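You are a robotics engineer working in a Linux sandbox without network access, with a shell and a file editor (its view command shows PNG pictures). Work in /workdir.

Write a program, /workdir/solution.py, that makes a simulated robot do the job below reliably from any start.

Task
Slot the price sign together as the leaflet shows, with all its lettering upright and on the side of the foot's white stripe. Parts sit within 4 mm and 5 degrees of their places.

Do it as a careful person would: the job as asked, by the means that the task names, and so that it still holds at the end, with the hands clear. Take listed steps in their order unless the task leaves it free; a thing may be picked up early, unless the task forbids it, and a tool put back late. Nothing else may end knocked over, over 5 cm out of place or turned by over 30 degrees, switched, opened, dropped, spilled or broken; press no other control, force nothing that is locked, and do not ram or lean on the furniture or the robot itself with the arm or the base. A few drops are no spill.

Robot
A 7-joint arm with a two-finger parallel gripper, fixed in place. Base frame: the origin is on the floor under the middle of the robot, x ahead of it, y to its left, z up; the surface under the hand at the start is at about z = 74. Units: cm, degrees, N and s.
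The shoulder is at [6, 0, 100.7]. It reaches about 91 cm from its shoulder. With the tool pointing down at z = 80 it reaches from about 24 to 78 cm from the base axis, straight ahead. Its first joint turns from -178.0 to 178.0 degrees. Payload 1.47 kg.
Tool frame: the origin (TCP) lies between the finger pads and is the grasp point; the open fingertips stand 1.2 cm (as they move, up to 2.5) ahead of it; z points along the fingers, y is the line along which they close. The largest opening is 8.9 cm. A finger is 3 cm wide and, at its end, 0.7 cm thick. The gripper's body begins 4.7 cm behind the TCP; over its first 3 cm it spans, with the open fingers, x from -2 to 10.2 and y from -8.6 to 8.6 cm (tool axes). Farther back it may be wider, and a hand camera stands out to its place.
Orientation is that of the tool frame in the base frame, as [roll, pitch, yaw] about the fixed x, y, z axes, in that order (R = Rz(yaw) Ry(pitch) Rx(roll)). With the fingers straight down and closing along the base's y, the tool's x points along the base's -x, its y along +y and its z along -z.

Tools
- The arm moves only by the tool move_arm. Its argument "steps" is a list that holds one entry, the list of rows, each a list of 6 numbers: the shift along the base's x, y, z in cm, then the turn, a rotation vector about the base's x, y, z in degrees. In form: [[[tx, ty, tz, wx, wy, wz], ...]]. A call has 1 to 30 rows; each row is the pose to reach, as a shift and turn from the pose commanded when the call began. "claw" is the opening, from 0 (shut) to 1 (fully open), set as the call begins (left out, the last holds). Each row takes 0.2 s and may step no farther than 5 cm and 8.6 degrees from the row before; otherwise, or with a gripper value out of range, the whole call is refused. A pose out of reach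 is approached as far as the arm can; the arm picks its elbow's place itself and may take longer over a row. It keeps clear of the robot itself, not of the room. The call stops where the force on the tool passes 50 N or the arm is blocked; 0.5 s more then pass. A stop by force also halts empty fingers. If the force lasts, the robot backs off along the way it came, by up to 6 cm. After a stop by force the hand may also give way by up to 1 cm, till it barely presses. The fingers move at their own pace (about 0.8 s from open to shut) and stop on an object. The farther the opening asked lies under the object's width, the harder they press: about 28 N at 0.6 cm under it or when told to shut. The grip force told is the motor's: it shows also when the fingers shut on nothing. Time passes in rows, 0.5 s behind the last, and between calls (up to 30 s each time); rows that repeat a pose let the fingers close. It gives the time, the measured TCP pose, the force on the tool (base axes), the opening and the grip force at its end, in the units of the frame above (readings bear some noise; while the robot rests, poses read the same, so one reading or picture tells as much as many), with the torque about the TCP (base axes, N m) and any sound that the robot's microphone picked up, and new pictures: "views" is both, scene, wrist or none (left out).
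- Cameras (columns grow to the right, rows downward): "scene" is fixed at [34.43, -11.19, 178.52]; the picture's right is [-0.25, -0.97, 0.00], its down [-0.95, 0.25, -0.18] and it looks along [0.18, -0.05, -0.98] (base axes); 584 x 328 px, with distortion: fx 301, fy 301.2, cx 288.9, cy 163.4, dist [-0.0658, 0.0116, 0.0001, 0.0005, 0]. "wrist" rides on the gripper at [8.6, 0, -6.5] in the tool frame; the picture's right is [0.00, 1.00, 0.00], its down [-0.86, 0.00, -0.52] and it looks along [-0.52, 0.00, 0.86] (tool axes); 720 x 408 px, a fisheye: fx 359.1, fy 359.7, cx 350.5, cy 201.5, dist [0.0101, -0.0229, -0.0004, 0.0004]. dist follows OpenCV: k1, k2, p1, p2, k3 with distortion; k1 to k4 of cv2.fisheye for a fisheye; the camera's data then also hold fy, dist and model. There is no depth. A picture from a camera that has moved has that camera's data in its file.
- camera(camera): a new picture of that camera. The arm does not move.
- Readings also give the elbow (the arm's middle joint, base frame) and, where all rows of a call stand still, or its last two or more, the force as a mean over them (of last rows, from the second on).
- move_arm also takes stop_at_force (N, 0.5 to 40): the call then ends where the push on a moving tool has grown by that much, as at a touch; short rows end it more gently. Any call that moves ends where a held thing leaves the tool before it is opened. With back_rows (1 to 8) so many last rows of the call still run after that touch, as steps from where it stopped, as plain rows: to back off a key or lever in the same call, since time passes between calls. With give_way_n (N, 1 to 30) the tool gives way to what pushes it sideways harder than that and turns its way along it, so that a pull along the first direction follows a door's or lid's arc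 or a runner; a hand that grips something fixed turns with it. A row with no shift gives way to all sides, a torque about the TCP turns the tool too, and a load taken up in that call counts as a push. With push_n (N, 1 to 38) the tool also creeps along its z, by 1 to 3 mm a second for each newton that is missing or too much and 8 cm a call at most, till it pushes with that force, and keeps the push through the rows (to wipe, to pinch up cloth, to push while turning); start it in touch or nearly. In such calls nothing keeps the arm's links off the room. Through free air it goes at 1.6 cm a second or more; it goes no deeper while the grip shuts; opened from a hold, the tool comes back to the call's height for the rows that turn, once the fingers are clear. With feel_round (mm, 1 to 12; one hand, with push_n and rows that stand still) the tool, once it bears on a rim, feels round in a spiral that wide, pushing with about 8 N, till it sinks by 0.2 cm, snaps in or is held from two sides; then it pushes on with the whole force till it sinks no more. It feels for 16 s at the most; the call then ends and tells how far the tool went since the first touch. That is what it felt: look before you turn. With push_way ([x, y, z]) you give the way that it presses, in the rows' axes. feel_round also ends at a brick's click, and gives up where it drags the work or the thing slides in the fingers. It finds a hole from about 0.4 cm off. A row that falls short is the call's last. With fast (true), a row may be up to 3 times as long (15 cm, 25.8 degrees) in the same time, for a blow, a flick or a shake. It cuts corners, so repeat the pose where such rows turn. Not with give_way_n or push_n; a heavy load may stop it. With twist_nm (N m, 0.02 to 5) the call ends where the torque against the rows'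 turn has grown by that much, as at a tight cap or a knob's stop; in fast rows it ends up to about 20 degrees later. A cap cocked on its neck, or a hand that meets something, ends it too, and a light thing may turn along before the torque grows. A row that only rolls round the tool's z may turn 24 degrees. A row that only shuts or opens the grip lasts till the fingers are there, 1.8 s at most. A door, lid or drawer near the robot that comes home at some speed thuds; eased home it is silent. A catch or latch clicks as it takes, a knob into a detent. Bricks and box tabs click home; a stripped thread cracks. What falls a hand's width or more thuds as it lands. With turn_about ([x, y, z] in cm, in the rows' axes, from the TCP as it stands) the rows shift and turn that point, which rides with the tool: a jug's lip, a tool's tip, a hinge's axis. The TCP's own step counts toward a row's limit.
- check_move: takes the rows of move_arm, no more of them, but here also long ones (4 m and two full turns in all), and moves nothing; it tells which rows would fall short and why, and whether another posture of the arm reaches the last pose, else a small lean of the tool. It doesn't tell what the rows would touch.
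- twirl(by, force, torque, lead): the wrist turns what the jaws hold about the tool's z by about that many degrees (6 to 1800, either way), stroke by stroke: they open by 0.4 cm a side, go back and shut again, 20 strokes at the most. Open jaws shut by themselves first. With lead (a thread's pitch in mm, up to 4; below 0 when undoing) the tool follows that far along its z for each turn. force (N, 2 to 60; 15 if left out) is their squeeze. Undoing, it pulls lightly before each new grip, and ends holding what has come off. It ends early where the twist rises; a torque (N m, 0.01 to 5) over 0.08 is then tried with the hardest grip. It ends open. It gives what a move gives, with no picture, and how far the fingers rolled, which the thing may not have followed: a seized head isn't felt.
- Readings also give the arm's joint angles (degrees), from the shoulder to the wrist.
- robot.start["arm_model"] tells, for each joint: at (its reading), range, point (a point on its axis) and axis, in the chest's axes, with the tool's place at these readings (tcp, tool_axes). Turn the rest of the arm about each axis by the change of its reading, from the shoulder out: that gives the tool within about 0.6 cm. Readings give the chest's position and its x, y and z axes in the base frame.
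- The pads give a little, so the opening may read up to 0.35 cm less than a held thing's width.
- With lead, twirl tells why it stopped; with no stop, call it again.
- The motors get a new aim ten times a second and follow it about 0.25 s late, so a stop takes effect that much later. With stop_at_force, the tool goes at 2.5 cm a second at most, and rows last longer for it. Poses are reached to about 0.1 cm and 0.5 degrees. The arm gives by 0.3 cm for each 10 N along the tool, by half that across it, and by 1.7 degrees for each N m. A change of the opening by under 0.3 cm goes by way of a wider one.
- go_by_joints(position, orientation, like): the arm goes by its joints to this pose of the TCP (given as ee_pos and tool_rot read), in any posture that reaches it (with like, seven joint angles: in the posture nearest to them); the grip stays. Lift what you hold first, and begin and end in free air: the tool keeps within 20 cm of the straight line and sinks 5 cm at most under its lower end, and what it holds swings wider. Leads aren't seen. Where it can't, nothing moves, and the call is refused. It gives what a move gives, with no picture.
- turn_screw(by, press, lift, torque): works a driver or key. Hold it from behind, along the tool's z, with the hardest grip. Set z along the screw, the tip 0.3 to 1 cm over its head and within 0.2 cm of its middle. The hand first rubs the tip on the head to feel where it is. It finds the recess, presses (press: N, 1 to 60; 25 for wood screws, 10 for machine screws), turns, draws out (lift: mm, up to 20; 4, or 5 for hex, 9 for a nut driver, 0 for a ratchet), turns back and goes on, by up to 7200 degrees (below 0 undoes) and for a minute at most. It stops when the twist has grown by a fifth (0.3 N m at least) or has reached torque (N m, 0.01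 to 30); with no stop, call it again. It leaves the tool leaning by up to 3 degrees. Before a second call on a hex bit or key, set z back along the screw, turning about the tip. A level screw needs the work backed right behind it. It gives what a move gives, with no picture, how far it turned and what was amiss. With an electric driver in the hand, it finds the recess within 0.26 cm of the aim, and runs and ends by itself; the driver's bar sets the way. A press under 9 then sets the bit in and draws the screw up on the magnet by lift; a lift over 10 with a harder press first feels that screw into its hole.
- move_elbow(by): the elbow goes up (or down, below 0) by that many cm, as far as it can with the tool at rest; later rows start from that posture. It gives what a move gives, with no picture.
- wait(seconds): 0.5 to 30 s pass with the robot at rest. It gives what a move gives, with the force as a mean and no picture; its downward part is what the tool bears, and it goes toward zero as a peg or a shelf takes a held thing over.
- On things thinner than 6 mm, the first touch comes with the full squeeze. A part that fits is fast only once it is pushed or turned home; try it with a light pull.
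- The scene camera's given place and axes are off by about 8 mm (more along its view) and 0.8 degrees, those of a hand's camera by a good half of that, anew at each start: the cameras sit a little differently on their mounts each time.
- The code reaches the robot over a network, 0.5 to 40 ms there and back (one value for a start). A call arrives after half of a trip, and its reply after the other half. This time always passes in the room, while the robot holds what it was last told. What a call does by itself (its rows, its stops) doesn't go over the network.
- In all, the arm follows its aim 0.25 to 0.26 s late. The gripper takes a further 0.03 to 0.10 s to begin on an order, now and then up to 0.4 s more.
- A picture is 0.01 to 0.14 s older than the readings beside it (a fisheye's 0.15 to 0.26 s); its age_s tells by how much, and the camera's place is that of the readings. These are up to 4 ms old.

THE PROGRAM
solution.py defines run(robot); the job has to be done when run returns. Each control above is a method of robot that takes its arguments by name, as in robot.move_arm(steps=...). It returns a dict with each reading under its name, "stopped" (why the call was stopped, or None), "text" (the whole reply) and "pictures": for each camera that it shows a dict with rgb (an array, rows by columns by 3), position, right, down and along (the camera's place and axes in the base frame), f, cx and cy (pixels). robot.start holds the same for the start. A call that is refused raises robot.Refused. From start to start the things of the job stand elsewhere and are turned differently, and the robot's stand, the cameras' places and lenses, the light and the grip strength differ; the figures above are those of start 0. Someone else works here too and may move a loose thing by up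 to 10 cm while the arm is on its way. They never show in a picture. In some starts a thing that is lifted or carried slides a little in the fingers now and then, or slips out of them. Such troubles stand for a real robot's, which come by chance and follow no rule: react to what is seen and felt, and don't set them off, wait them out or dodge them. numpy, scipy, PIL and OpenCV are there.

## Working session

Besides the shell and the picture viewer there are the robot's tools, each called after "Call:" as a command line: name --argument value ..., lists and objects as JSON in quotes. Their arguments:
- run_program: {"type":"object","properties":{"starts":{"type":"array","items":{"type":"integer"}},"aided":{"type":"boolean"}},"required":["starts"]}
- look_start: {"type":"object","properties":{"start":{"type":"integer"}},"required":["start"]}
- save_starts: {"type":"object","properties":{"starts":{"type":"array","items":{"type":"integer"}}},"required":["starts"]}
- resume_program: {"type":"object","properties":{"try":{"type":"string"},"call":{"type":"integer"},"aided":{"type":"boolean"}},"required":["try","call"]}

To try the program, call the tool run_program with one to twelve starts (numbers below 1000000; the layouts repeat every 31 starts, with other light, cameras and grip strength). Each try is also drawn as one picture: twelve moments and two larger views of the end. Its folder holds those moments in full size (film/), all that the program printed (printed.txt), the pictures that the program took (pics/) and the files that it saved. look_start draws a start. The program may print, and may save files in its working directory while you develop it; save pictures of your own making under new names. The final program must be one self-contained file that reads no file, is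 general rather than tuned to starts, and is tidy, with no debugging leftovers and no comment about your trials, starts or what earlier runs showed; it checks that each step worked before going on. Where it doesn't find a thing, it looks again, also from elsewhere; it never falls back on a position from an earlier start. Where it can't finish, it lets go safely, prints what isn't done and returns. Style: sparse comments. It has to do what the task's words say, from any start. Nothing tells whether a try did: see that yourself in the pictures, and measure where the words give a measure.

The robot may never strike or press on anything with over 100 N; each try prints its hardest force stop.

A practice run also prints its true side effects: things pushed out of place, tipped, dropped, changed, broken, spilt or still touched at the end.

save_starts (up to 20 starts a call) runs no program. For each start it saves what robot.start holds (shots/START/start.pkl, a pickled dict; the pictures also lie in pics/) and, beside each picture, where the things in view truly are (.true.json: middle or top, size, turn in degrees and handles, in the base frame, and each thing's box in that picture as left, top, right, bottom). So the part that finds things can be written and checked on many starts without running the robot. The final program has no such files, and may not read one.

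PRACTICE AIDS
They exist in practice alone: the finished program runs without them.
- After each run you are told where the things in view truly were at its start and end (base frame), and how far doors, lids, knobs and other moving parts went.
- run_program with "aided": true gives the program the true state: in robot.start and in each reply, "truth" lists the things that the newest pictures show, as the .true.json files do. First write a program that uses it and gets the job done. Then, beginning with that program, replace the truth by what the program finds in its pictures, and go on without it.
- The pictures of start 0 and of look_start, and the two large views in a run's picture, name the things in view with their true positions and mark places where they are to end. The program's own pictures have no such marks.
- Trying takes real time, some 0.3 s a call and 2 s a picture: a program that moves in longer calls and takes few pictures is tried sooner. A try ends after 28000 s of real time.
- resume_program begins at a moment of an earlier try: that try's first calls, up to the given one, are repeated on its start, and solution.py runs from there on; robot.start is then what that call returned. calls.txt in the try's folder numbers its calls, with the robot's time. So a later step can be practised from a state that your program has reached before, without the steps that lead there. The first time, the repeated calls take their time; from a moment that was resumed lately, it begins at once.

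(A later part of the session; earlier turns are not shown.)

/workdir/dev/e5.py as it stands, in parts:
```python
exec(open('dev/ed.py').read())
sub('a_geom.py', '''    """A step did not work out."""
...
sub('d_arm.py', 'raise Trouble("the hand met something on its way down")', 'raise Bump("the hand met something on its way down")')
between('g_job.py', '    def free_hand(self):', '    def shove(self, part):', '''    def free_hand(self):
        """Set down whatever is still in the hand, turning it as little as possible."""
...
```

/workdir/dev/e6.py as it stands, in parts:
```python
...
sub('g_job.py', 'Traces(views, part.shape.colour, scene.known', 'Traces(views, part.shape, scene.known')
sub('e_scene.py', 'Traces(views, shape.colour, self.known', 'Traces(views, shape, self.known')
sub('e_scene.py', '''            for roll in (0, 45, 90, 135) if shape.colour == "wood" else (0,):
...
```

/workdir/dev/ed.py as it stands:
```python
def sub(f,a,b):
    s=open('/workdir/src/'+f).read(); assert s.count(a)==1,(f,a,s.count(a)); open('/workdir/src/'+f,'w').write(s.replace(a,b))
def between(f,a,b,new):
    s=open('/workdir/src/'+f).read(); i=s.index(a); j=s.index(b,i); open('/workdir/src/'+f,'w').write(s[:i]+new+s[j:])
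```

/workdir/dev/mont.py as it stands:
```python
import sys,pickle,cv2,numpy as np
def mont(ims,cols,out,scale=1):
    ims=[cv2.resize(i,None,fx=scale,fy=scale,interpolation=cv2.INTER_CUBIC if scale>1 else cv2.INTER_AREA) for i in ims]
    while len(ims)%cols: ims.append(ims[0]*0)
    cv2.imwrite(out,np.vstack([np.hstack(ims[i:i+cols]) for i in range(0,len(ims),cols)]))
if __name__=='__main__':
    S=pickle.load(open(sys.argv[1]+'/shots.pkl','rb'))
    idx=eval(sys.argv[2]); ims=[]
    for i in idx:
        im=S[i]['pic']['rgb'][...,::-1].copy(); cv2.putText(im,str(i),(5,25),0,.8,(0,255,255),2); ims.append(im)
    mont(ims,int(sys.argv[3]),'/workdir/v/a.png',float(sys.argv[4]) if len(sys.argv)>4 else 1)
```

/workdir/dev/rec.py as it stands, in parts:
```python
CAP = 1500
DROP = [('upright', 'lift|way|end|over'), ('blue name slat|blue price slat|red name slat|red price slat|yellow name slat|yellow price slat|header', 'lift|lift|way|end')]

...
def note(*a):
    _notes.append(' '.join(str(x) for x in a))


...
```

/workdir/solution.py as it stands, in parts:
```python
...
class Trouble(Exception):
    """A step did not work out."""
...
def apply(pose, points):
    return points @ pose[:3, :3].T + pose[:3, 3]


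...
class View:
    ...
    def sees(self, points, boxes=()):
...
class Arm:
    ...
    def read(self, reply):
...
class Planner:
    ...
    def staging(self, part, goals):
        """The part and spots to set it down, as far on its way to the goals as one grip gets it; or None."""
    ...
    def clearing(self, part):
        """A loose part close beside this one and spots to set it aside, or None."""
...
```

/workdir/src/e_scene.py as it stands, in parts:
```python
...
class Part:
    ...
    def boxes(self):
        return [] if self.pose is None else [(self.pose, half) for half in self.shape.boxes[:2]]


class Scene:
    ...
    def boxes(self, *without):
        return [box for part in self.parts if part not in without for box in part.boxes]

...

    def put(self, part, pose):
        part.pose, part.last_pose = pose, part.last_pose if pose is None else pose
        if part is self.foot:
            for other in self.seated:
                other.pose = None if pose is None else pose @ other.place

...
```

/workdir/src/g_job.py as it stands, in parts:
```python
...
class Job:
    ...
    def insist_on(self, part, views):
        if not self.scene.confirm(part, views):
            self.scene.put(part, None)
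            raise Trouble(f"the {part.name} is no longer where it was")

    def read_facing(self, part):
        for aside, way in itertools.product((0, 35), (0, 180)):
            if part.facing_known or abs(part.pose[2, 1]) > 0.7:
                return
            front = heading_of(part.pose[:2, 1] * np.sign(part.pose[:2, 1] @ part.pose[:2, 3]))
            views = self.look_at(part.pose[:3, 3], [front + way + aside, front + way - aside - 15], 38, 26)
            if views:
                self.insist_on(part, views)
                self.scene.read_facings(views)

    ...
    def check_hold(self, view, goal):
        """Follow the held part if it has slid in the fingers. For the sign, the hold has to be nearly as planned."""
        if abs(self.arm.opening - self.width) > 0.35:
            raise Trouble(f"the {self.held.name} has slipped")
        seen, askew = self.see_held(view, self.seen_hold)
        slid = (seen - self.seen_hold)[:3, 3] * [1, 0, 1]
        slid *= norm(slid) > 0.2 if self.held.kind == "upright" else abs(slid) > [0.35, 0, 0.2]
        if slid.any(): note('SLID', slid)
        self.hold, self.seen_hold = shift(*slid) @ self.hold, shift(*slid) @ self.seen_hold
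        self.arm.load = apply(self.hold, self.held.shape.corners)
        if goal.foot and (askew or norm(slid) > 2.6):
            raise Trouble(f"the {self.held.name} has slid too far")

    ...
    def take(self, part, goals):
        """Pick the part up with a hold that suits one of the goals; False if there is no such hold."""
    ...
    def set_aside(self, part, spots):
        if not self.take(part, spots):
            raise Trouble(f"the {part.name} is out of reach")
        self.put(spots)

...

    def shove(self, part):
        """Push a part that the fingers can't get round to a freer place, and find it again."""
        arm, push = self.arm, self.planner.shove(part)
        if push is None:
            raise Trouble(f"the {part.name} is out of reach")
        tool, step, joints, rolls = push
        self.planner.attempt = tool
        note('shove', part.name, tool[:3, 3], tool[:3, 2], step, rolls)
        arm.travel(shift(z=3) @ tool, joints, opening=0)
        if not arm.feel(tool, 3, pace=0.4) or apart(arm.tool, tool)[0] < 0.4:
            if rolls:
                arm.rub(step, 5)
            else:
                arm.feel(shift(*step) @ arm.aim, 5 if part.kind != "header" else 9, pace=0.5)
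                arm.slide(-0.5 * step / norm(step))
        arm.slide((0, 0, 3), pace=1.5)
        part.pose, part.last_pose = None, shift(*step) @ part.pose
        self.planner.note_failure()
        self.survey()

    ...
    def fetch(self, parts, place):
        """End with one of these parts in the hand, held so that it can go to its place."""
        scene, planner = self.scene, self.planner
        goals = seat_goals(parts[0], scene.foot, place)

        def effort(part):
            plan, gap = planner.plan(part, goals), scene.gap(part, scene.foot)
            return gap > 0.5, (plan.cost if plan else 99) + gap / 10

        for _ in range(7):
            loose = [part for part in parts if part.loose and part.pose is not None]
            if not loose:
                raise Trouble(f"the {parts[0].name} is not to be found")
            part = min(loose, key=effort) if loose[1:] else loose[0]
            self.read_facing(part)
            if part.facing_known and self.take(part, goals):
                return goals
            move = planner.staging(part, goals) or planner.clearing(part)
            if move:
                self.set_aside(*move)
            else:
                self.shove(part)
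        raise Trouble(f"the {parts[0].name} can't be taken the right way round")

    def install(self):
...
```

View /workdir/runs/029_start53/film.png

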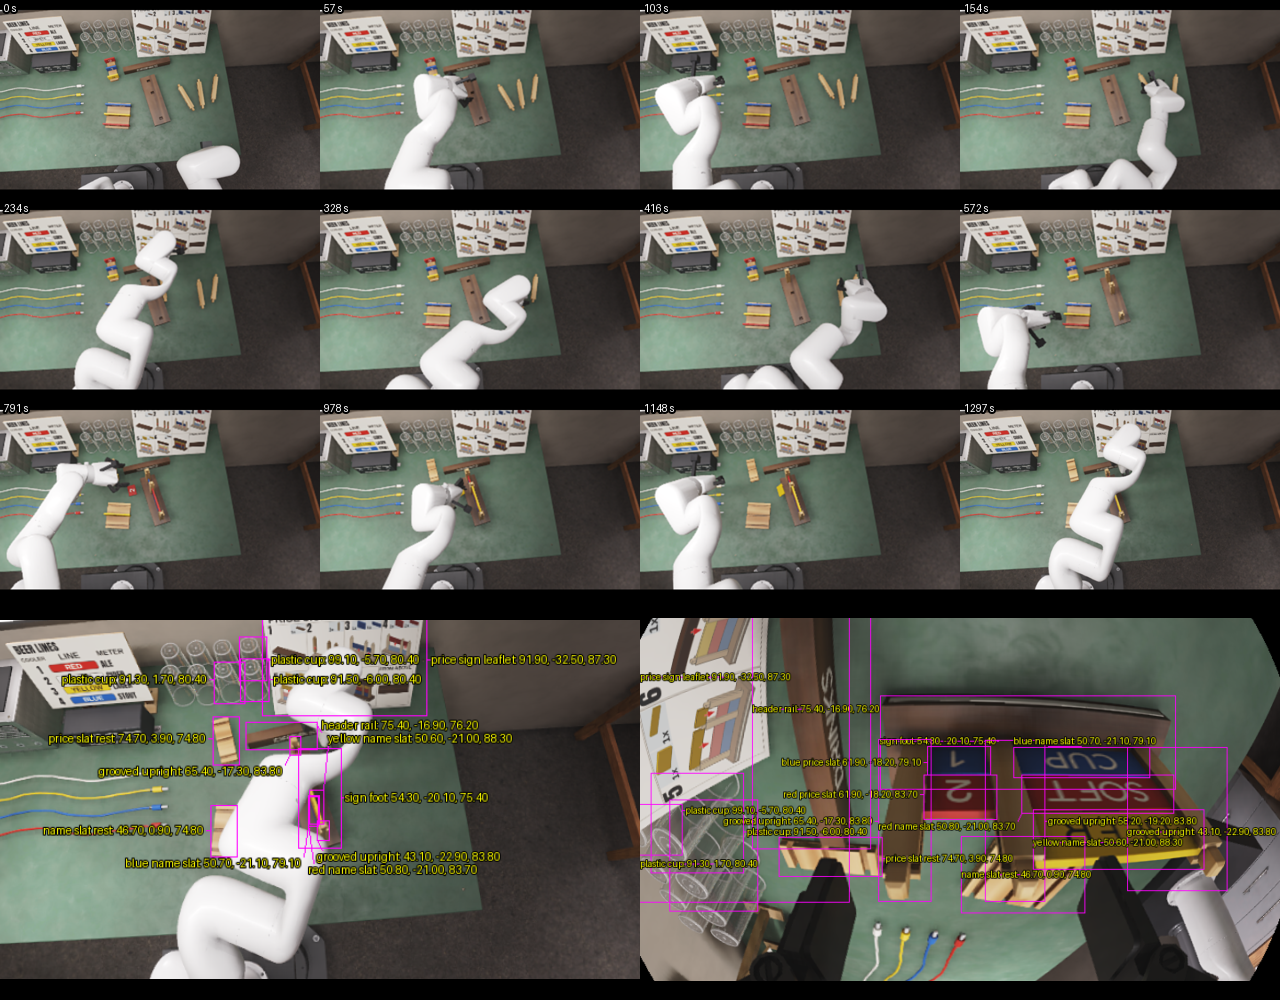

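```bash
cd /workdir; cat > dev/e11.py <<'EOF'
exec(open('dev/ed.py').read())
sub('e_scene.py', '''    def put(self, part, pose):
''', '''    def shows(self, view, part):
        return view.sees(apply(part.pose, part.shape.edges[:, 0]), self.boxes(part)).mean() > 0.7

    def put(self, part, pose):
''')
sub('g_job.py', '''            if views:
                self.insist_on(part, views)
''', '''            if views and self.scene.shows(views[0], part):
                self.insist_on(part, views)
''')
between('g_job.py', '        for _ in range(7):\n            loose =', '        raise Trouble(f"the {parts[0].name} can\'t be taken', '''        for _ in range(7):
            loose = [part for part in parts if part.loose and part.pose is not None]
            for part in sorted(loose, key=effort) if loose[1:] else loose:
                self.read_facing(part)
                if part.facing_known and self.take(part, goals):
                    return goals
                if move := planner.staging(part, goals) or planner.clearing(part):
                    self.set_aside(*move)
                    break
                if push := planner.shove(part):
                    self.shove(part, push)
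                    break
            else:
                raise Trouble(f"the {parts[0].name} is {'out of reach' if loose else 'not to be found'}")
''')
between('g_job.py', '    def shove(self, part):', "        note('shove'", '''    def shove(self, part, push):
        """Push a part that the fingers can't get round to a freer place, and find it again."""
        arm, (tool, step, joints, rolls) = self.arm, push
        self.planner.attempt = tool
''')
sub('g_job.py', "        if slid.any(): note('SLID', slid)\n", "        note('SLID' if slid.any() else 'firm', slid)\n")
EOF
python3 dev/e11.py; cat > final.sh <<'EOF'
cd /workdir; cat src/[a-y]*.py | grep -v '^ *note(' > solution.py; python3 -m py_compile solution.py; rm -rf __pycache__; grep -c 'note(' solution.py; wc -l solution.py
EOF
sh final.sh; python3 -m pyflakes solution.py 2>&1 | head; awk 'length>125' solution.py | wc -l; sed -i "s/^DROP = \[/DROP = None and [/" dev/rec.py; grep -n "^DROP" dev/rec.py | cut -c1-60
```

```text
0
1824 solution.py
python3.13: No module named pyflakes
3
4:DROP = None and [('upright', 'lift|way|end|over'), ('blue 
```

Call:
run_program --starts '[100,101,102,103,104,105,106,107,108,109,110,111]'

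```text
start 100: the program ran to its end; ended at 965 s after 423 calls; force stops 0; side effects: none; picture: runs/030_start100/film.png
truly, at the start (base frame, cm): sign foot middle [66.6, -8.5, 75.4], turned -131.0 degrees; grooved upright middle [57.4, -29.8, 75.1], turned -98.0 degrees; grooved upright middle [59.3, -36.3, 75.1], turned -84.0 degrees; grooved upright middle [69.2, -43.6, 75.1], turned -96.0 degrees; blue name slat middle [55.9, 17.8, 76.9], turned -100.0 degrees; red name slat middle [45.0, 19.7, 76.9], turned -100.0 degrees; yellow name slat middle [50.5, 18.8, 76.9], turned -100.0 degrees; blue price slat middle [74.1, 12.8, 76.9], turned -107.0 degrees; red price slat middle [79.4, 11.2, 76.9], turned -107.0 degrees; yellow price slat middle [68.8, 14.5, 76.9], turned -107.0 degrees; header rail middle [42.6, -11.5, 76.2], turned -126.0 degrees; name slat rest middle [50.5, 18.8, 74.8], turned -100.0 degrees; red line plug middle [50.0, 33.4, 74.8], turned -18.0 degrees; blue line plug middle [55.4, 33.4, 74.8], turned -18.0 degrees
truly, at the end (base frame, cm): sign foot middle [66.6, -8.5, 75.4], turned -131.0 degrees; grooved upright middle [74.2, 0.2, 83.8], turned 49.0 degrees; grooved upright middle [64.0, -11.5, 83.8], turned 49.0 degrees; grooved upright middle [59.0, -17.1, 83.8], turned 49.0 degrees; blue name slat middle [69.1, -5.6, 79.1], turned -131.0 degrees; red name slat middle [69.1, -5.6, 83.7], turned -131.0 degrees; yellow name slat middle [69.1, -5.7, 88.3], turned -131.0 degrees; blue price slat middle [61.5, -14.2, 79.1], turned -131.0 degrees; red price slat middle [61.5, -14.3, 83.7], turned -132.0 degrees; yellow price slat middle [61.5, -14.3, 88.3], turned -131.0 degrees; header rail middle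 [66.6, -8.5, 93.0], turned -132.0 degrees; price slat rest middle [74.2, 12.8, 74.8], turned -107.0 degrees; name slat rest middle [50.4, 18.8, 74.8], turned -100.0 degrees; plastic cup middle [91.5, 4.0, 80.4], turned 90.0 degrees; plastic cup middle [91.3, 11.7, 80.4], turned 130.0 degrees; plastic cup middle [91.1, 19.4, 80.4], turned 170.0 degrees

start 101: the program ran to its end; ended at 559 s after 237 calls; force stops 0; side effects: none; picture: runs/030_start101/film.png
truly, at the start (base frame, cm): sign foot middle [65.2, -7.6, 75.4], turned -69.0 degrees; grooved upright middle [62.8, -31.0, 75.1], turned -85.0 degrees; grooved upright middle [61.7, -37.1, 75.1], turned -92.0 degrees; grooved upright middle [62.6, -43.9, 75.1], turned -82.0 degrees; blue name slat middle [60.8, 21.6, 76.9], turned -79.0 degrees; red name slat middle [49.9, 19.6, 76.9], turned -79.0 degrees; yellow name slat middle [55.3, 20.6, 76.9], turned -79.0 degrees; blue price slat middle [77.1, 13.8, 76.9], turned -86.0 degrees; red price slat middle [82.6, 14.2, 76.9], turned -86.0 degrees; yellow price slat middle [71.6, 13.4, 76.9], turned -86.0 degrees; header rail middle [47.4, -13.7, 76.2], turned -111.0 degrees; name slat rest middle [55.3, 20.6, 74.8], turned -79.0 degrees
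truly, at the end (base frame, cm): sign foot middle [65.2, -7.6, 75.4], turned -69.0 degrees; grooved upright middle [69.4, -18.3, 83.8], turned 111.0 degrees; grooved upright middle [66.7, -11.3, 83.8], turned 111.0 degrees; grooved upright middle [61.1, 3.2, 83.8], turned 111.0 degrees; blue name slat middle [63.9, -4.1, 79.1], turned -69.0 degrees; red name slat middle [63.9, -4.0, 83.7], turned -69.0 degrees; yellow name slat middle [63.9, -4.1, 88.3], turned -69.0 degrees; blue price slat middle [68.0, -14.8, 79.1], turned -69.0 degrees; red price slat middle [68.0, -14.8, 83.7], turned -70.0 degrees; yellow price slat middle [68.0, -14.7, 88.3], turned -69.0 degrees; header rail middle [65.3, -7.5, 93.0], turned -69.0 degrees; price sign leaflet middle [89.4, -23.7, 87.3], turned -88.0 degrees; plastic cup middle [91.5, 4.0, 80.4], turned 90.0 degrees; price slat rest middle [77.1, 13.8, 74.8], turned -86.0 degrees

start 102: the program ran to its end; ended at 693 s after 280 calls; force stops 0; side effects: none; picture: runs/030_start102/film.png
truly, at the start (base frame, cm): sign foot middle [66.2, -18.5, 75.4], turned -101.0 degrees; grooved upright middle [51.6, -37.9, 75.1], turned -83.0 degrees; grooved upright middle [55.3, -45.4, 75.1], turned -98.0 degrees; grooved upright middle [57.2, -55.4, 75.1], turned -114.0 degrees; blue name slat middle [54.6, 4.5, 76.9], turned -94.0 degrees; red name slat middle [43.7, 5.4, 76.9], turned -94.0 degrees; yellow name slat middle [49.1, 5.0, 76.9], turned -94.0 degrees; blue price slat middle [68.5, 5.1, 76.9], turned -91.0 degrees; red price slat middle [73.9, 5.0, 76.9], turned -91.0 degrees; yellow price slat middle [63.0, 5.2, 76.9], turned -91.0 degrees; header rail middle [37.8, -22.8, 76.2], turned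 154.0 degrees; red line plug middle [50.0, 23.4, 74.8], turned -18.0 degrees; blue line plug middle [55.4, 23.4, 74.8], turned -18.0 degrees; yellow line plug middle [60.8, 23.4, 74.8], turned -18.0 degrees; white line plug middle [66.2, 23.4, 74.8], turned -18.0 degrees; name slat rest middle [49.1, 5.0, 74.8], turned -94.0 degrees
truly, at the end (base frame, cm): sign foot middle [66.2, -18.5, 75.4], turned -101.0 degrees; grooved upright middle [64.0, -29.7, 83.8], turned 78.0 degrees; grooved upright middle [65.4, -22.4, 83.8], turned 79.0 degrees; grooved upright middle [68.3, -7.2, 83.8], turned 79.0 degrees; blue name slat middle [66.9, -14.8, 79.1], turned -101.0 degrees; red name slat middle [66.9, -14.7, 83.7], turned -101.0 degrees; yellow name slat middle [66.9, -14.7, 88.3], turned -101.0 degrees; blue price slat middle [64.7, -26.0, 79.1], turned -101.0 degrees; red price slat middle [64.7, -26.0, 83.7], turned -101.0 degrees; yellow price slat middle [64.7, -26.1, 88.3], turned -101.0 degrees; header rail middle [66.2, -18.4, 93.0], turned -101.0 degrees; name slat rest middle [49.1, 5.0, 74.8], turned -94.0 degrees; price slat rest middle [68.4, 5.1, 74.8], turned -91.0 degrees; plastic cup middle [91.5, -6.0, 80.4], turned 90.0 degrees; price sign leaflet middle [88.7, -34.3, 87.3], turned -90.0 degrees; plastic cup middle [91.3, 1.7, 80.4], turned 130.0 degrees

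start 103: the program ran to its end; ended at 784 s after 332 calls; force stops 0; side effects: none; picture: runs/030_start103/film.png
truly, at the start (base frame, cm): sign foot middle [65.4, -24.0, 75.4], turned -104.0 degrees; grooved upright middle [54.2, -45.4, 75.1], turned -90.0 degrees; grooved upright middle [60.9, -51.3, 75.1], turned -88.0 degrees; grooved upright middle [53.2, -57.4, 75.1], turned -94.0 degrees; blue name slat middle [52.4, 2.1, 76.9], turned -79.0 degrees; red name slat middle [41.6, 0.1, 76.9], turned -79.0 degrees; yellow name slat middle [47.0, 1.1, 76.9], turned -79.0 degrees; blue price slat middle [72.4, -1.6, 76.9], turned -112.0 degrees; red price slat middle [77.4, -3.7, 76.9], turned -112.0 degrees; yellow price slat middle [67.3, 0.5, 76.9], turned -112.0 degrees; header rail middle [37.8, -36.9, 76.2], turned -103.0 degrees
truly, at the end (base frame, cm): sign foot middle [65.4, -24.0, 75.4], turned -104.0 degrees; grooved upright middle [62.6, -35.1, 83.8], turned 75.0 degrees; grooved upright middle [64.5, -27.8, 83.8], turned 76.0 degrees; grooved upright middle [68.3, -12.8, 83.8], turned 76.0 degrees; blue name slat middle [66.4, -20.3, 79.1], turned -104.0 degrees; red name slat middle [66.4, -20.3, 83.7], turned -104.0 degrees; yellow name slat middle [66.4, -20.3, 88.3], turned -104.0 degrees; blue price slat middle [63.5, -31.5, 79.1], turned -104.0 degrees; red price slat middle [63.6, -31.5, 83.7], turned -105.0 degrees; yellow price slat middle [63.6, -31.5, 88.3], turned -105.0 degrees; header rail middle [65.5, -24.0, 93.0], turned -104.0 degrees; name slat rest middle [47.0, 1.1, 74.8], turned -79.0 degrees; price slat rest middle [72.3, -1.6, 74.8], turned -113.0 degrees; plastic cup middle [91.5, -11.0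, 80.4], turned 90.0 degrees; price sign leaflet middle [85.7, -45.0, 87.3], turned -88.0 degrees

start 104: the program ran to its end; ended at 664 s after 284 calls; force stops 0; side effects: none; picture: runs/030_start104/film.png
truly, at the start (base frame, cm): sign foot middle [65.5, 2.8, 75.4], turned 49.0 degrees; grooved upright middle [55.7, -18.3, 75.1], turned -98.0 degrees; grooved upright middle [62.3, -25.5, 75.1], turned -102.0 degrees; grooved upright middle [66.8, -34.3, 75.1], turned -76.0 degrees; blue name slat middle [61.2, 31.8, 76.9], turned -80.0 degrees; red name slat middle [50.3, 29.9, 76.9], turned -80.0 degrees; yellow name slat middle [55.8, 30.9, 76.9], turned -80.0 degrees; blue price slat middle [73.3, 23.4, 76.9], turned -104.0 degrees; red price slat middle [78.6, 22.1, 76.9], turned -104.0 degrees; yellow price slat middle [68.0, 24.8, 76.9], turned -104.0 degrees; header rail middle [44.1, 5.3, 76.2], turned -89.0 degrees; name slat rest middle [55.8, 30.9, 74.8], turned -80.0 degrees; red line plug middle [50.0, 43.4, 74.8], turned -18.0 degrees; blue line plug middle [55.4, 43.4, 74.8], turned -18.0 degrees; price slat rest middle [73.3, 23.4, 74.8], turned -104.0 degrees; yellow line plug middle [60.8, 43.4, 74.8], turned -18.0 degrees
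truly, at the end (base frame, cm): sign foot middle [65.5, 2.8, 75.4], turned 49.0 degrees; grooved upright middle [73.0, 11.5, 83.8], turned 49.0 degrees; grooved upright middle [68.1, 5.8, 83.8], turned -131.0 degrees; grooved upright middle [58.0, -5.9, 83.8], turned 49.0 degrees; blue name slat middle [63.0, -0.1, 79.1], turned 49.0 degrees; red name slat middle [63.1, 0.0, 83.7], turned 49.0 degrees; yellow name slat middle [63.0, -0.1, 88.3], turned 49.0 degrees; blue price slat middle [70.6, 8.6, 79.1], turned 49.0 degrees; red price slat middle [70.6, 8.7, 83.7], turned 50.0 degrees; yellow price slat middle [70.6, 8.7, 88.3], turned 49.0 degrees; header rail middle [65.5, 2.8, 93.0], turned 49.0 degrees; price slat rest middle [73.2, 23.4, 74.8], turned -104.0 degrees; name slat rest middle [55.7, 30.9, 74.8], turned -80.0 degrees; plastic cup middle [91.5, 14.0, 80.4], turned 90.0 degrees; plastic cup middle [91.3, 21.7, 80.4], turned 130.0 degrees; plastic cup middle [91.1, 29.4, 80.4], turned 170.0 degrees

start 105: the program ran to its end; ended at 665 s after 280 calls; force stops 0; side effects: none; picture: runs/030_start105/film.png
truly, at the start (base frame, cm): sign foot middle [66.4, -9.7, 75.4], turned 105.0 degrees; grooved upright middle [59.0, -30.3, 75.1], turned -92.0 degrees; grooved upright middle [60.4, -36.4, 75.1], turned -93.0 degrees; grooved upright middle [66.3, -43.8, 75.1], turned -105.0 degrees; blue name slat middle [51.5, 13.1, 76.9], turned -116.0 degrees; red name slat middle [41.6, 17.9, 76.9], turned -116.0 degrees; yellow name slat middle [46.6, 15.5, 76.9], turned -116.0 degrees; blue price slat middle [67.8, 20.1, 76.9], turned -115.0 degrees; red price slat middle [72.7, 17.8, 76.9], turned -115.0 degrees;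 yellow price slat middle [62.8, 22.4, 76.9], turned -115.0 degrees; header rail middle [40.5, -5.0, 76.2], turned 2.0 degrees; name slat rest middle [46.6, 15.5, 74.8], turned -116.0 degrees; price slat rest middle [67.8, 20.1, 74.8], turned -115.0 degrees; red line plug middle [50.0, 33.4, 74.8], turned -18.0 degrees; blue line plug middle [55.4, 33.4, 74.8], turned -18.0 degrees; yellow line plug middle [60.8, 33.4, 74.8], turned -18.0 degrees
truly, at the end (base frame, cm): sign foot middle [66.3, -9.7, 75.4], turned 105.0 degrees; grooved upright middle [69.3, -20.9, 83.8], turned 105.0 degrees; grooved upright middle [63.4, 1.4, 83.8], turned 105.0 degrees; grooved upright middle [65.3, -5.8, 83.8], turned 105.0 degrees; blue name slat middle [67.2, -13.3, 79.1], turned 105.0 degrees; red name slat middle [67.3, -13.4, 83.7], turned 105.0 degrees; yellow name slat middle [67.3, -13.4, 88.3], turned 105.0 degrees; blue price slat middle [64.3, -2.2, 79.1], turned 105.0 degrees; red price slat middle [64.3, -2.2, 83.7], turned 105.0 degrees; yellow price slat middle [64.3, -2.3, 88.3], turned 105.0 degrees; header rail middle [66.3, -9.7, 93.0], turned 105.0 degrees; price sign leaflet middle [90.8, -26.7, 87.3], turned -90.0 degrees; name slat rest middle [46.6, 15.5, 74.8], turned -116.0 degrees

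start 106: the program ran to its end; ended at 751 s after 301 calls; force stops 0; side effects: none; picture: runs/030_start106/film.png
truly, at the start (base frame, cm): sign foot middle [61.4, -17.5, 75.4], turned 92.0 degrees; grooved upright middle [63.5, -36.8, 75.1], turned -97.0 degrees; grooved upright middle [56.8, -44.5, 75.1], turned -80.0 degrees; grooved upright middle [52.6, -51.7, 75.1], turned -83.0 degrees; blue name slat middle [56.8, 7.4, 76.9], turned -92.0 degrees; red name slat middle [45.8, 7.7, 76.9], turned -92.0 degrees; yellow name slat middle [51.3, 7.5, 76.9], turned -92.0 degrees; blue price slat middle [68.8, 8.5, 76.9], turned -58.0 degrees; red price slat middle [73.5, 11.5, 76.9], turned -58.0 degrees; yellow price slat middle [64.2, 5.6, 76.9], turned -58.0 degrees; header rail middle [36.8, -17.8, 76.2], turned 50.0 degrees; name slat rest middle [51.3, 7.5, 74.8], turned -92.0 degrees; price slat rest middle [68.8, 8.5, 74.8], turned -58.0 degrees
truly, at the end (base frame, cm): sign foot middle [61.4, -17.5, 75.4], turned 92.0 degrees; grooved upright middle [61.0, -6.0, 83.8], turned 92.0 degrees; grooved upright middle [61.9, -28.9, 83.8], turned 92.0 degrees; grooved upright middle [61.3, -13.5, 83.8], turned 92.0 degrees; blue name slat middle [61.6, -21.2, 79.1], turned 92.0 degrees; red name slat middle [61.6, -21.2, 83.7], turned 92.0 degrees; yellow name slat middle [61.5, -21.1, 88.3], turned 92.0 degrees; blue price slat middle [61.1, -9.7, 79.1], turned 92.0 degrees; red price slat middle [61.1, -9.7, 83.7], turned 92.0 degrees; yellow price slat middle [61.1, -9.6, 88.3], turned 92.0 degrees; header rail middle [61.4, -17.4, 93.0], turned 92.0 degrees; name slat rest middle [51.2, 7.5, 74.8], turned -92.0 degrees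; price sign leaflet middle [87.2, -35.6, 87.3], turned -88.0 degrees

start 107: the program ran to its end; ended at 667 s after 288 calls; force stops 0; side effects: none; picture: runs/030_start107/film.png
truly, at the start (base frame, cm): sign foot middle [54.3, -0.1, 75.4], turned 2.0 degrees; grooved upright middle [63.7, -29.6, 75.1], turned -84.0 degrees; grooved upright middle [58.8, -35.5, 75.1], turned -96.0 degrees; grooved upright middle [66.1, -46.2, 75.1], turned -105.0 degrees; blue name slat middle [61.6, 16.3, 76.9], turned -100.0 degrees; red name slat middle [50.7, 18.2, 76.9], turned -100.0 degrees; yellow name slat middle [56.1, 17.3, 76.9], turned -100.0 degrees; blue price slat middle [74.8, 17.1, 76.9], turned -71.0 degrees; red price slat middle [80.0, 18.9, 76.9], turned -71.0 degrees; yellow price slat middle [69.6, 15.3, 76.9], turned -71.0 degrees; header rail middle [56.7, -14.7, 76.2], turned -174.0 degrees; red line plug middle [50.0, 33.4, 74.8], turned -18.0 degrees; blue line plug middle [55.4, 33.4, 74.8], turned -18.0 degrees; name slat rest middle [56.1, 17.3, 74.8], turned -100.0 degrees; yellow line plug middle [60.8, 33.4, 74.8], turned -18.0 degrees; white line plug middle [66.2, 33.4, 74.8], turned -18.0 degrees
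truly, at the end (base frame, cm): sign foot middle [54.3, -0.1, 75.4], turned 2.0 degrees; grooved upright middle [65.8, 0.4, 83.8], turned 2.0 degrees; grooved upright middle [58.3, 0.1, 83.8], turned 2.0 degrees; grooved upright middle [42.8, -0.6, 83.8], turned -178.0 degrees; blue name slat middle [50.6, -0.2, 79.1], turned 2.0 degrees; red name slat middle [50.6, -0.2, 83.7], turned 2.0 degrees; yellow name slat middle [50.6, -0.2, 88.3], turned 2.0 degrees; blue price slat middle [62.0, 0.2, 79.1], turned 2.0 degrees; red price slat middle [62.1, 0.2, 83.7], turned 2.0 degrees; yellow price slat middle [62.1, 0.2, 88.3], turned 2.0 degrees; header rail middle [54.3, -0.1, 93.0], turned 2.0 degrees; price sign leaflet middle [87.1, -28.2, 87.3], turned -88.0 degrees; name slat rest middle [56.1, 17.3, 74.8], turned -100.0 degrees; plastic cup middle [91.5, 4.0, 80.4], turned 90.0 degrees; price slat rest middle [74.8, 17.1, 74.8], turned -71.0 degrees; plastic cup middle [91.3, 11.7, 80.4], turned 130.0 degrees

start 108: the program ran to its end; ended at 1222 s after 500 calls; force stops 0; side effects: none; picture: runs/030_start108/film.png
truly, at the start (base frame, cm): sign foot middle [72.4, -7.3, 75.4], turned 88.0 degrees; grooved upright middle [53.3, -27.2, 75.1], turned -82.0 degrees; grooved upright middle [60.9, -35.8, 75.1], turned -81.0 degrees; grooved upright middle [60.6, -44.9, 75.1], turned -113.0 degrees; blue name slat middle [62.5, 20.8, 76.9], turned -86.0 degrees; red name slat middle [51.5, 20.0, 76.9], turned -86.0 degrees; yellow name slat middle [57.0, 20.4, 76.9], turned -86.0 degrees; blue price slat middle [75.5, 13.8, 76.9], turned -90.0 degrees; red price slat middle [81.0, 13.9, 76.9], turned -90.0 degrees; yellow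 price slat middle [70.0, 13.8, 76.9], turned -90.0 degrees; header rail middle [49.9, -6.9, 76.2], turned 119.0 degrees; name slat rest middle [57.0, 20.4, 74.8], turned -86.0 degrees; price slat rest middle [75.5, 13.8, 74.8], turned -90.0 degrees
truly, at the end (base frame, cm): sign foot middle [69.8, -7.0, 75.4], turned 86.0 degrees; grooved upright middle [69.0, -18.4, 83.8], turned 86.0 degrees; grooved upright middle [70.1, -3.0, 83.8], turned 86.0 degrees; grooved upright middle [70.5, 4.5, 83.8], turned 86.0 degrees; blue name slat middle [69.5, -10.8, 79.1], turned 86.0 degrees; red name slat middle [69.5, -10.7, 83.7], turned 86.0 degrees; yellow name slat middle [69.5, -10.7, 88.3], turned 86.0 degrees; blue price slat middle [70.3, 0.7, 79.1], turned 86.0 degrees; red price slat middle [70.3, 0.8, 83.7], turned 86.0 degrees; yellow price slat middle [70.3, 0.8, 88.3], turned 86.0 degrees; header rail middle [69.7, -7.0, 93.0], turned 86.0 degrees; price slat rest middle [75.4, 13.8, 74.8], turned -90.0 degrees; name slat rest middle [57.0, 20.4, 74.8], turned -86.0 degrees; plastic cup middle [91.5, 4.0, 80.4], turned 90.0 degrees; price sign leaflet middle [92.1, -24.4, 87.3], turned -91.0 degrees; plastic cup middle [91.3, 11.7, 80.4], turned 130.0 degrees

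start 109: the program ran to its end; ended at 643 s after 270 calls; force stops 0; side effects: none; picture: runs/030_start109/film.png
truly, at the start (base frame, cm): sign foot middle [69.5, -19.6, 75.4], turned 70.0 degrees; grooved upright middle [65.3, -40.0, 75.1], turned -89.0 degrees; grooved upright middle [53.8, -44.7, 75.1], turned -89.0 degrees; grooved upright middle [48.0, -51.6, 75.1], turned -98.0 degrees; blue name slat middle [49.4, 5.0, 76.9], turned -62.0 degrees; red name slat middle [39.7, -0.2, 76.9], turned -62.0 degrees; yellow name slat middle [44.6, 2.4, 76.9], turned -62.0 degrees; blue price slat middle [70.1, 4.9, 76.9], turned -89.0 degrees; red price slat middle [75.6, 5.0, 76.9], turned -89.0 degrees; yellow price slat middle [64.6, 4.8, 76.9], turned -89.0 degrees; header rail middle [48.2, -22.4, 76.2], turned -80.0 degrees; name slat rest middle [44.6, 2.4, 74.8], turned -62.0 degrees; price slat rest middle [70.1, 4.9, 74.8], turned -89.0 degrees; red line plug middle [50.0, 23.4, 74.8], turned -18.0 degrees; blue line plug middle [55.4, 23.4, 74.8], turned -18.0 degrees; yellow line plug middle [60.8, 23.4, 74.8], turned -18.0 degrees
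truly, at the end (base frame, cm): sign foot middle [66.2, -18.5, 75.4], turned 71.0 degrees; grooved upright middle [69.9, -7.6, 83.8], turned 72.0 degrees; grooved upright middle [67.5, -14.7, 83.8], turned 71.0 degrees; grooved upright middle [62.5, -29.4, 83.8], turned 71.0 degrees; blue name slat middle [64.9, -22.1, 79.1], turned 71.0 degrees; red name slat middle [65.0, -22.0, 83.7], turned 71.0 degrees; yellow name slat middle [64.9, -22.1, 88.3], turned 71.0 degrees; blue price slat middle [68.7, -11.1, 79.1], turned 71.0 degrees; red price slat middle [68.7, -11.1, 83.7], turned 71.0 degrees; yellow price slat middle [68.7, -11.2, 88.3], turned 71.0 degrees; header rail middle [66.2, -18.5, 93.0], turned 71.0 degrees; name slat rest middle [44.5, 2.4, 74.8], turned -62.0 degrees; price slat rest middle [70.1, 4.9, 74.8], turned -89.0 degrees; plastic cup middle [91.5, -6.0, 80.4], turned 90.0 degrees; plastic cup middle [91.3, 1.7, 80.4], turned 130.0 degrees

start 110: the program ran to its end; ended at 696 s after 291 calls; force stops 0; side effects: none; picture: runs/030_start110/film.png
truly, at the start (base frame, cm): sign foot middle [60.0, -17.3, 75.4], turned -89.0 degrees; grooved upright middle [57.6, -38.3, 75.1], turned -81.0 degrees; grooved upright middle [57.4, -47.1, 75.1], turned -89.0 degrees; grooved upright middle [60.0, -52.7, 75.1], turned -84.0 degrees; blue name slat middle [49.5, -1.4, 76.9], turned -98.0 degrees; red name slat middle [38.6, 0.1, 76.9], turned -98.0 degrees; yellow name slat middle [44.0, -0.7, 76.9], turned -98.0 degrees; blue price slat middle [74.7, 5.9, 76.9], turned -76.0 degrees; red price slat middle [80.0, 7.3, 76.9], turned -76.0 degrees; yellow price slat middle [69.4, 4.6, 76.9], turned -76.0 degrees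; header rail middle [38.4, -28.2, 76.2], turned 61.0 degrees; name slat rest middle [44.0, -0.7, 74.8], turned -98.0 degrees; red line plug middle [50.0, 23.4, 74.8], turned -18.0 degrees; blue line plug middle [55.4, 23.4, 74.8], turned -18.0 degrees; yellow line plug middle [60.8, 23.4, 74.8], turned -18.0 degrees; white line plug middle [66.2, 23.4, 74.8], turned -18.0 degrees
truly, at the end (base frame, cm): sign foot middle [60.0, -17.3, 75.4], turned -89.0 degrees; grooved upright middle [60.2, -28.8, 83.8], turned 91.0 degrees; grooved upright middle [60.1, -21.3, 83.8], turned 91.0 degrees; grooved upright middle [59.8, -5.8, 83.8], turned 91.0 degrees; blue name slat middle [59.9, -13.6, 79.1], turned -89.0 degrees; red name slat middle [60.0, -13.5, 83.7], turned -89.0 degrees; yellow name slat middle [60.0, -13.5, 88.3], turned -89.0 degrees; blue price slat middle [60.1, -25.1, 79.1], turned -89.0 degrees; red price slat middle [60.2, -25.1, 83.7], turned -90.0 degrees; yellow price slat middle [60.2, -25.0, 88.3], turned -89.0 degrees; header rail middle [60.1, -17.3, 93.1], turned -89.0 degrees; name slat rest middle [44.0, -0.7, 74.8], turned -98.0 degrees; price sign leaflet middle [86.1, -37.9, 87.3], turned -80.0 degrees

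start 111: the program ran to its end; ended at 678 s after 280 calls; force stops 0; side effects: none; picture: runs/030_start111/film.png
truly, at the start (base frame, cm): sign foot middle [66.7, -21.1, 75.4], turned -77.0 degrees; grooved upright middle [47.0, -33.6, 75.1], turned -57.0 degrees; grooved upright middle [53.2, -44.4, 75.1], turned -84.0 degrees; grooved upright middle [65.4, -52.4, 75.1], turned -74.0 degrees; blue name slat middle [51.4, 5.8, 76.9], turned -99.0 degrees; red name slat middle [40.5, 7.6, 76.9], turned -99.0 degrees; yellow name slat middle [46.0, 6.7, 76.9], turned -99.0 degrees; blue price slat middle [70.1, 6.1, 76.9], turned -70.0 degrees; red price slat middle [75.3, 7.9, 76.9], turned -70.0 degrees; yellow price slat middle [64.9, 4.2, 76.9], turned -70.0 degrees; header rail middle [41.4, -15.4, 76.2], turned 162.0 degrees; name slat rest middle [46.0, 6.7, 74.8], turned -99.0 degrees; red line plug middle [50.0, 23.4, 74.8], turned -18.0 degrees; blue line plug middle [55.4, 23.4, 74.8], turned -18.0 degrees; price slat rest middle [70.1, 6.1, 74.8], turned -70.0 degrees; yellow line plug middle [60.8, 23.4, 74.8], turned -18.0 degrees
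truly, at the end (base frame, cm): sign foot middle [61.9, -14.3, 75.4], turned -77.0 degrees; grooved upright middle [64.6, -25.5, 83.8], turned 103.0 degrees; grooved upright middle [62.8, -18.2, 83.8], turned 103.0 degrees; grooved upright middle [59.3, -3.2, 83.8], turned 103.0 degrees; blue name slat middle [61.1, -10.7, 79.1], turned -77.0 degrees; red name slat middle [61.0, -10.7, 83.7], turned -77.0 degrees; yellow name slat middle [61.0, -10.7, 88.3], turned -77.0 degrees; blue price slat middle [63.7, -21.9, 79.1], turned -77.0 degrees; red price slat middle [63.7, -21.9, 83.7], turned -77.0 degrees; yellow price slat middle [63.7, -21.9, 88.3], turned -77.0 degrees; header rail middle [61.9, -14.3, 93.1], turned -77.0 degrees; price slat rest middle [70.1, 6.0, 74.8], turned -70.0 degrees; plastic cup middle [91.5, -6.0, 80.4], turned 90.0 degrees; plastic cup middle [91.3, 1.7, 80.4], turned 130.0 degrees; plastic cup middle [91.1, 9.4, 80.4], turned 170.0 degrees; plastic cup middle [99.1, -5.7, 80.4], turned -110.0 degrees
```

```bash
cd /workdir; ls; ls runs | tail -20; cat dev/ends.py; wc solution.py
```

```text
build.sh
dev
final.sh
pics
runs
shots
solution.py
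src
src_014
src_015
src_016
src_021
src_022
src_023
src_024
src_027
src_029
start0
v
029_start51
029_start52
029_start53
029_start54
029_start55
029_start56
029_start57
029_start58
030_start100
030_start101
030_start102
030_start103
030_start104
030_start105
030_start106
030_start107
030_start108
030_start109
030_start110
030_start111
from lib import *
ims=[]
for d in sorted(glob.glob(f'../runs/{sys.argv[1]}_start*')):
    L=pickle.load(open(d+'/log.pkl','rb'))
    r=[r for _,_,r in L if isinstance(r,dict) and r.get('pictures')][-1]
    im=cv2.imdecode(np.frombuffer(r['pictures']['wrist']['rgb'],'u1'),1)[...,::-1][:,110:610].copy()
    cv2.putText(im,d.split('_')[-1],(5,30),0,1,(0,255,255),2); ims.append(im)
mont(ims,4,'../v/a.png',.62)
 1824 11214 94082 solution.py
```

```bash
cd /workdir; ls runs/030_start100 runs/030_start100/film; ls runs/030_start100/pics | tail -4; cat dev/lib.py | head -40
```

```text
runs/030_start100:
calls.txt
film
film.png
pics
printed.txt
solution.py

runs/030_start100/film:
00_0s.png
01_43s.png
02_82s.png
03_107s.png
04_162s.png
05_228s.png
06_323s.png
07_447s.png
08_623s.png
09_729s.png
10_851s.png
11_965s.png
468_wrist.json
468_wrist.png
477_wrist.json
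477_wrist.png
import glob,pickle,sys,os
exec(''.join(open(f).read() for f in sorted(glob.glob('/workdir/src/[a-y]*.py'))))
np.set_printoptions(precision=2,suppress=True,linewidth=170)
def oldviews(d,cam):
    out=[]
    for s in pickle.load(open(d+'/shots.pkl','rb')):
        T=shift(*s['p']); T[:3,:3]=s['R']; out.append(View(cam,s['pic'],T,s['w']))
    return out
def yawof(T): return np.degrees(np.arctan2(T[1,0],T[0,0]))
def draw(v,fits,scale=1):
    im=cv2.resize(np.clip(v.rgb,0,255).astype('u1')[...,::-1],None,fx=scale,fy=scale,interpolation=cv2.INTER_CUBIC).copy()
    for fit in fits:
        for f in fit.found:
            if f['view'] is not v: continue
            m,_,P=misses(f,fit.pose)
            for u,mm,w in zip(v.project(P),m,f['weight']):
                cv2.circle(im,tuple(int(k) for k in np.round((u+.5)*scale-.5)),0 if scale<2 else 1,(0,255,0) if abs(mm)<1 and w>0 else (255,0,255),-1)
    return im
from mont import mont
def loadlog(d):
    log=pickle.load(open(d+'/log.pkl','rb'))
    for _,_,r in log:
        if isinstance(r,dict):
            for p in (r.get('pictures') or {}).values():
                if isinstance(p['rgb'],bytes): p['rgb']=cv2.imdecode(np.frombuffer(p['rgb'],'u1'),1)
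    return log
def toolof(r):
    T=shift(*r['ee_pos']); T[:3,:3]=Rotation.from_euler('xyz',r['tool_rot'],degrees=True).as_matrix(); return T
def logviews(d,cam,start=False):
    out=[]
    for n,(name,kw,r) in enumerate(loadlog(d)):
        if isinstance(r,dict) and 'wrist' in (r.get('pictures') or {}) and 'ee_pos' in r and (start or n):
            v=View(cam,r['pictures']['wrist'],toolof(r),r['gripper_width']); v.n=n; out.append(v)
    return out
def note(*a): print(*a)
def calib(run):
    """camera + scene after the first survey, cached"""
    f=f'../runs/{run}/calib.pkl'
    cam=Camera(); V=logviews('../runs/'+run,cam); sc=Scene(cam)
    if os.path.exists(f):
```

View /workdir/runs/030_start100/film.png

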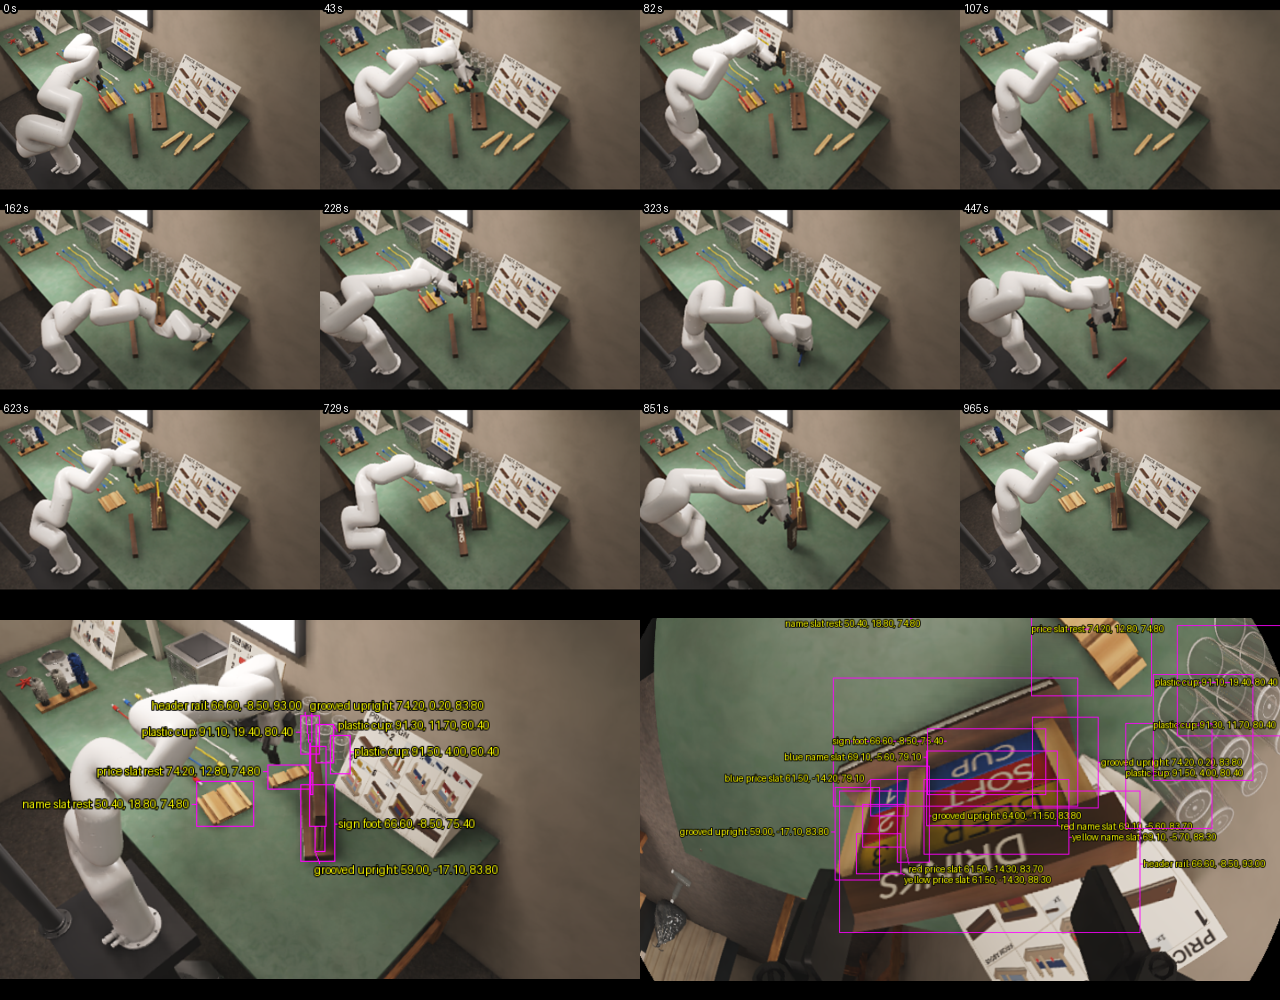

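```bash
cd /workdir; cat > dev/ends2.py <<'E'
import glob,sys,cv2
from mont import mont
ims=[]
for d in sorted(glob.glob(f'../runs/{sys.argv[1]}_start*')):
    f=sorted(glob.glob(d+'/pics/*_wrist.png'))[-1]
    im=cv2.imread(f)[:,110:610].copy()
    cv2.putText(im,d.split('_')[-1],(5,30),0,1,(0,255,255),2); ims.append(im)
mont(ims,4,'../v/a.png',.8)
E
cd dev; python3 ends2.py 030
```

```text
(no output)
```

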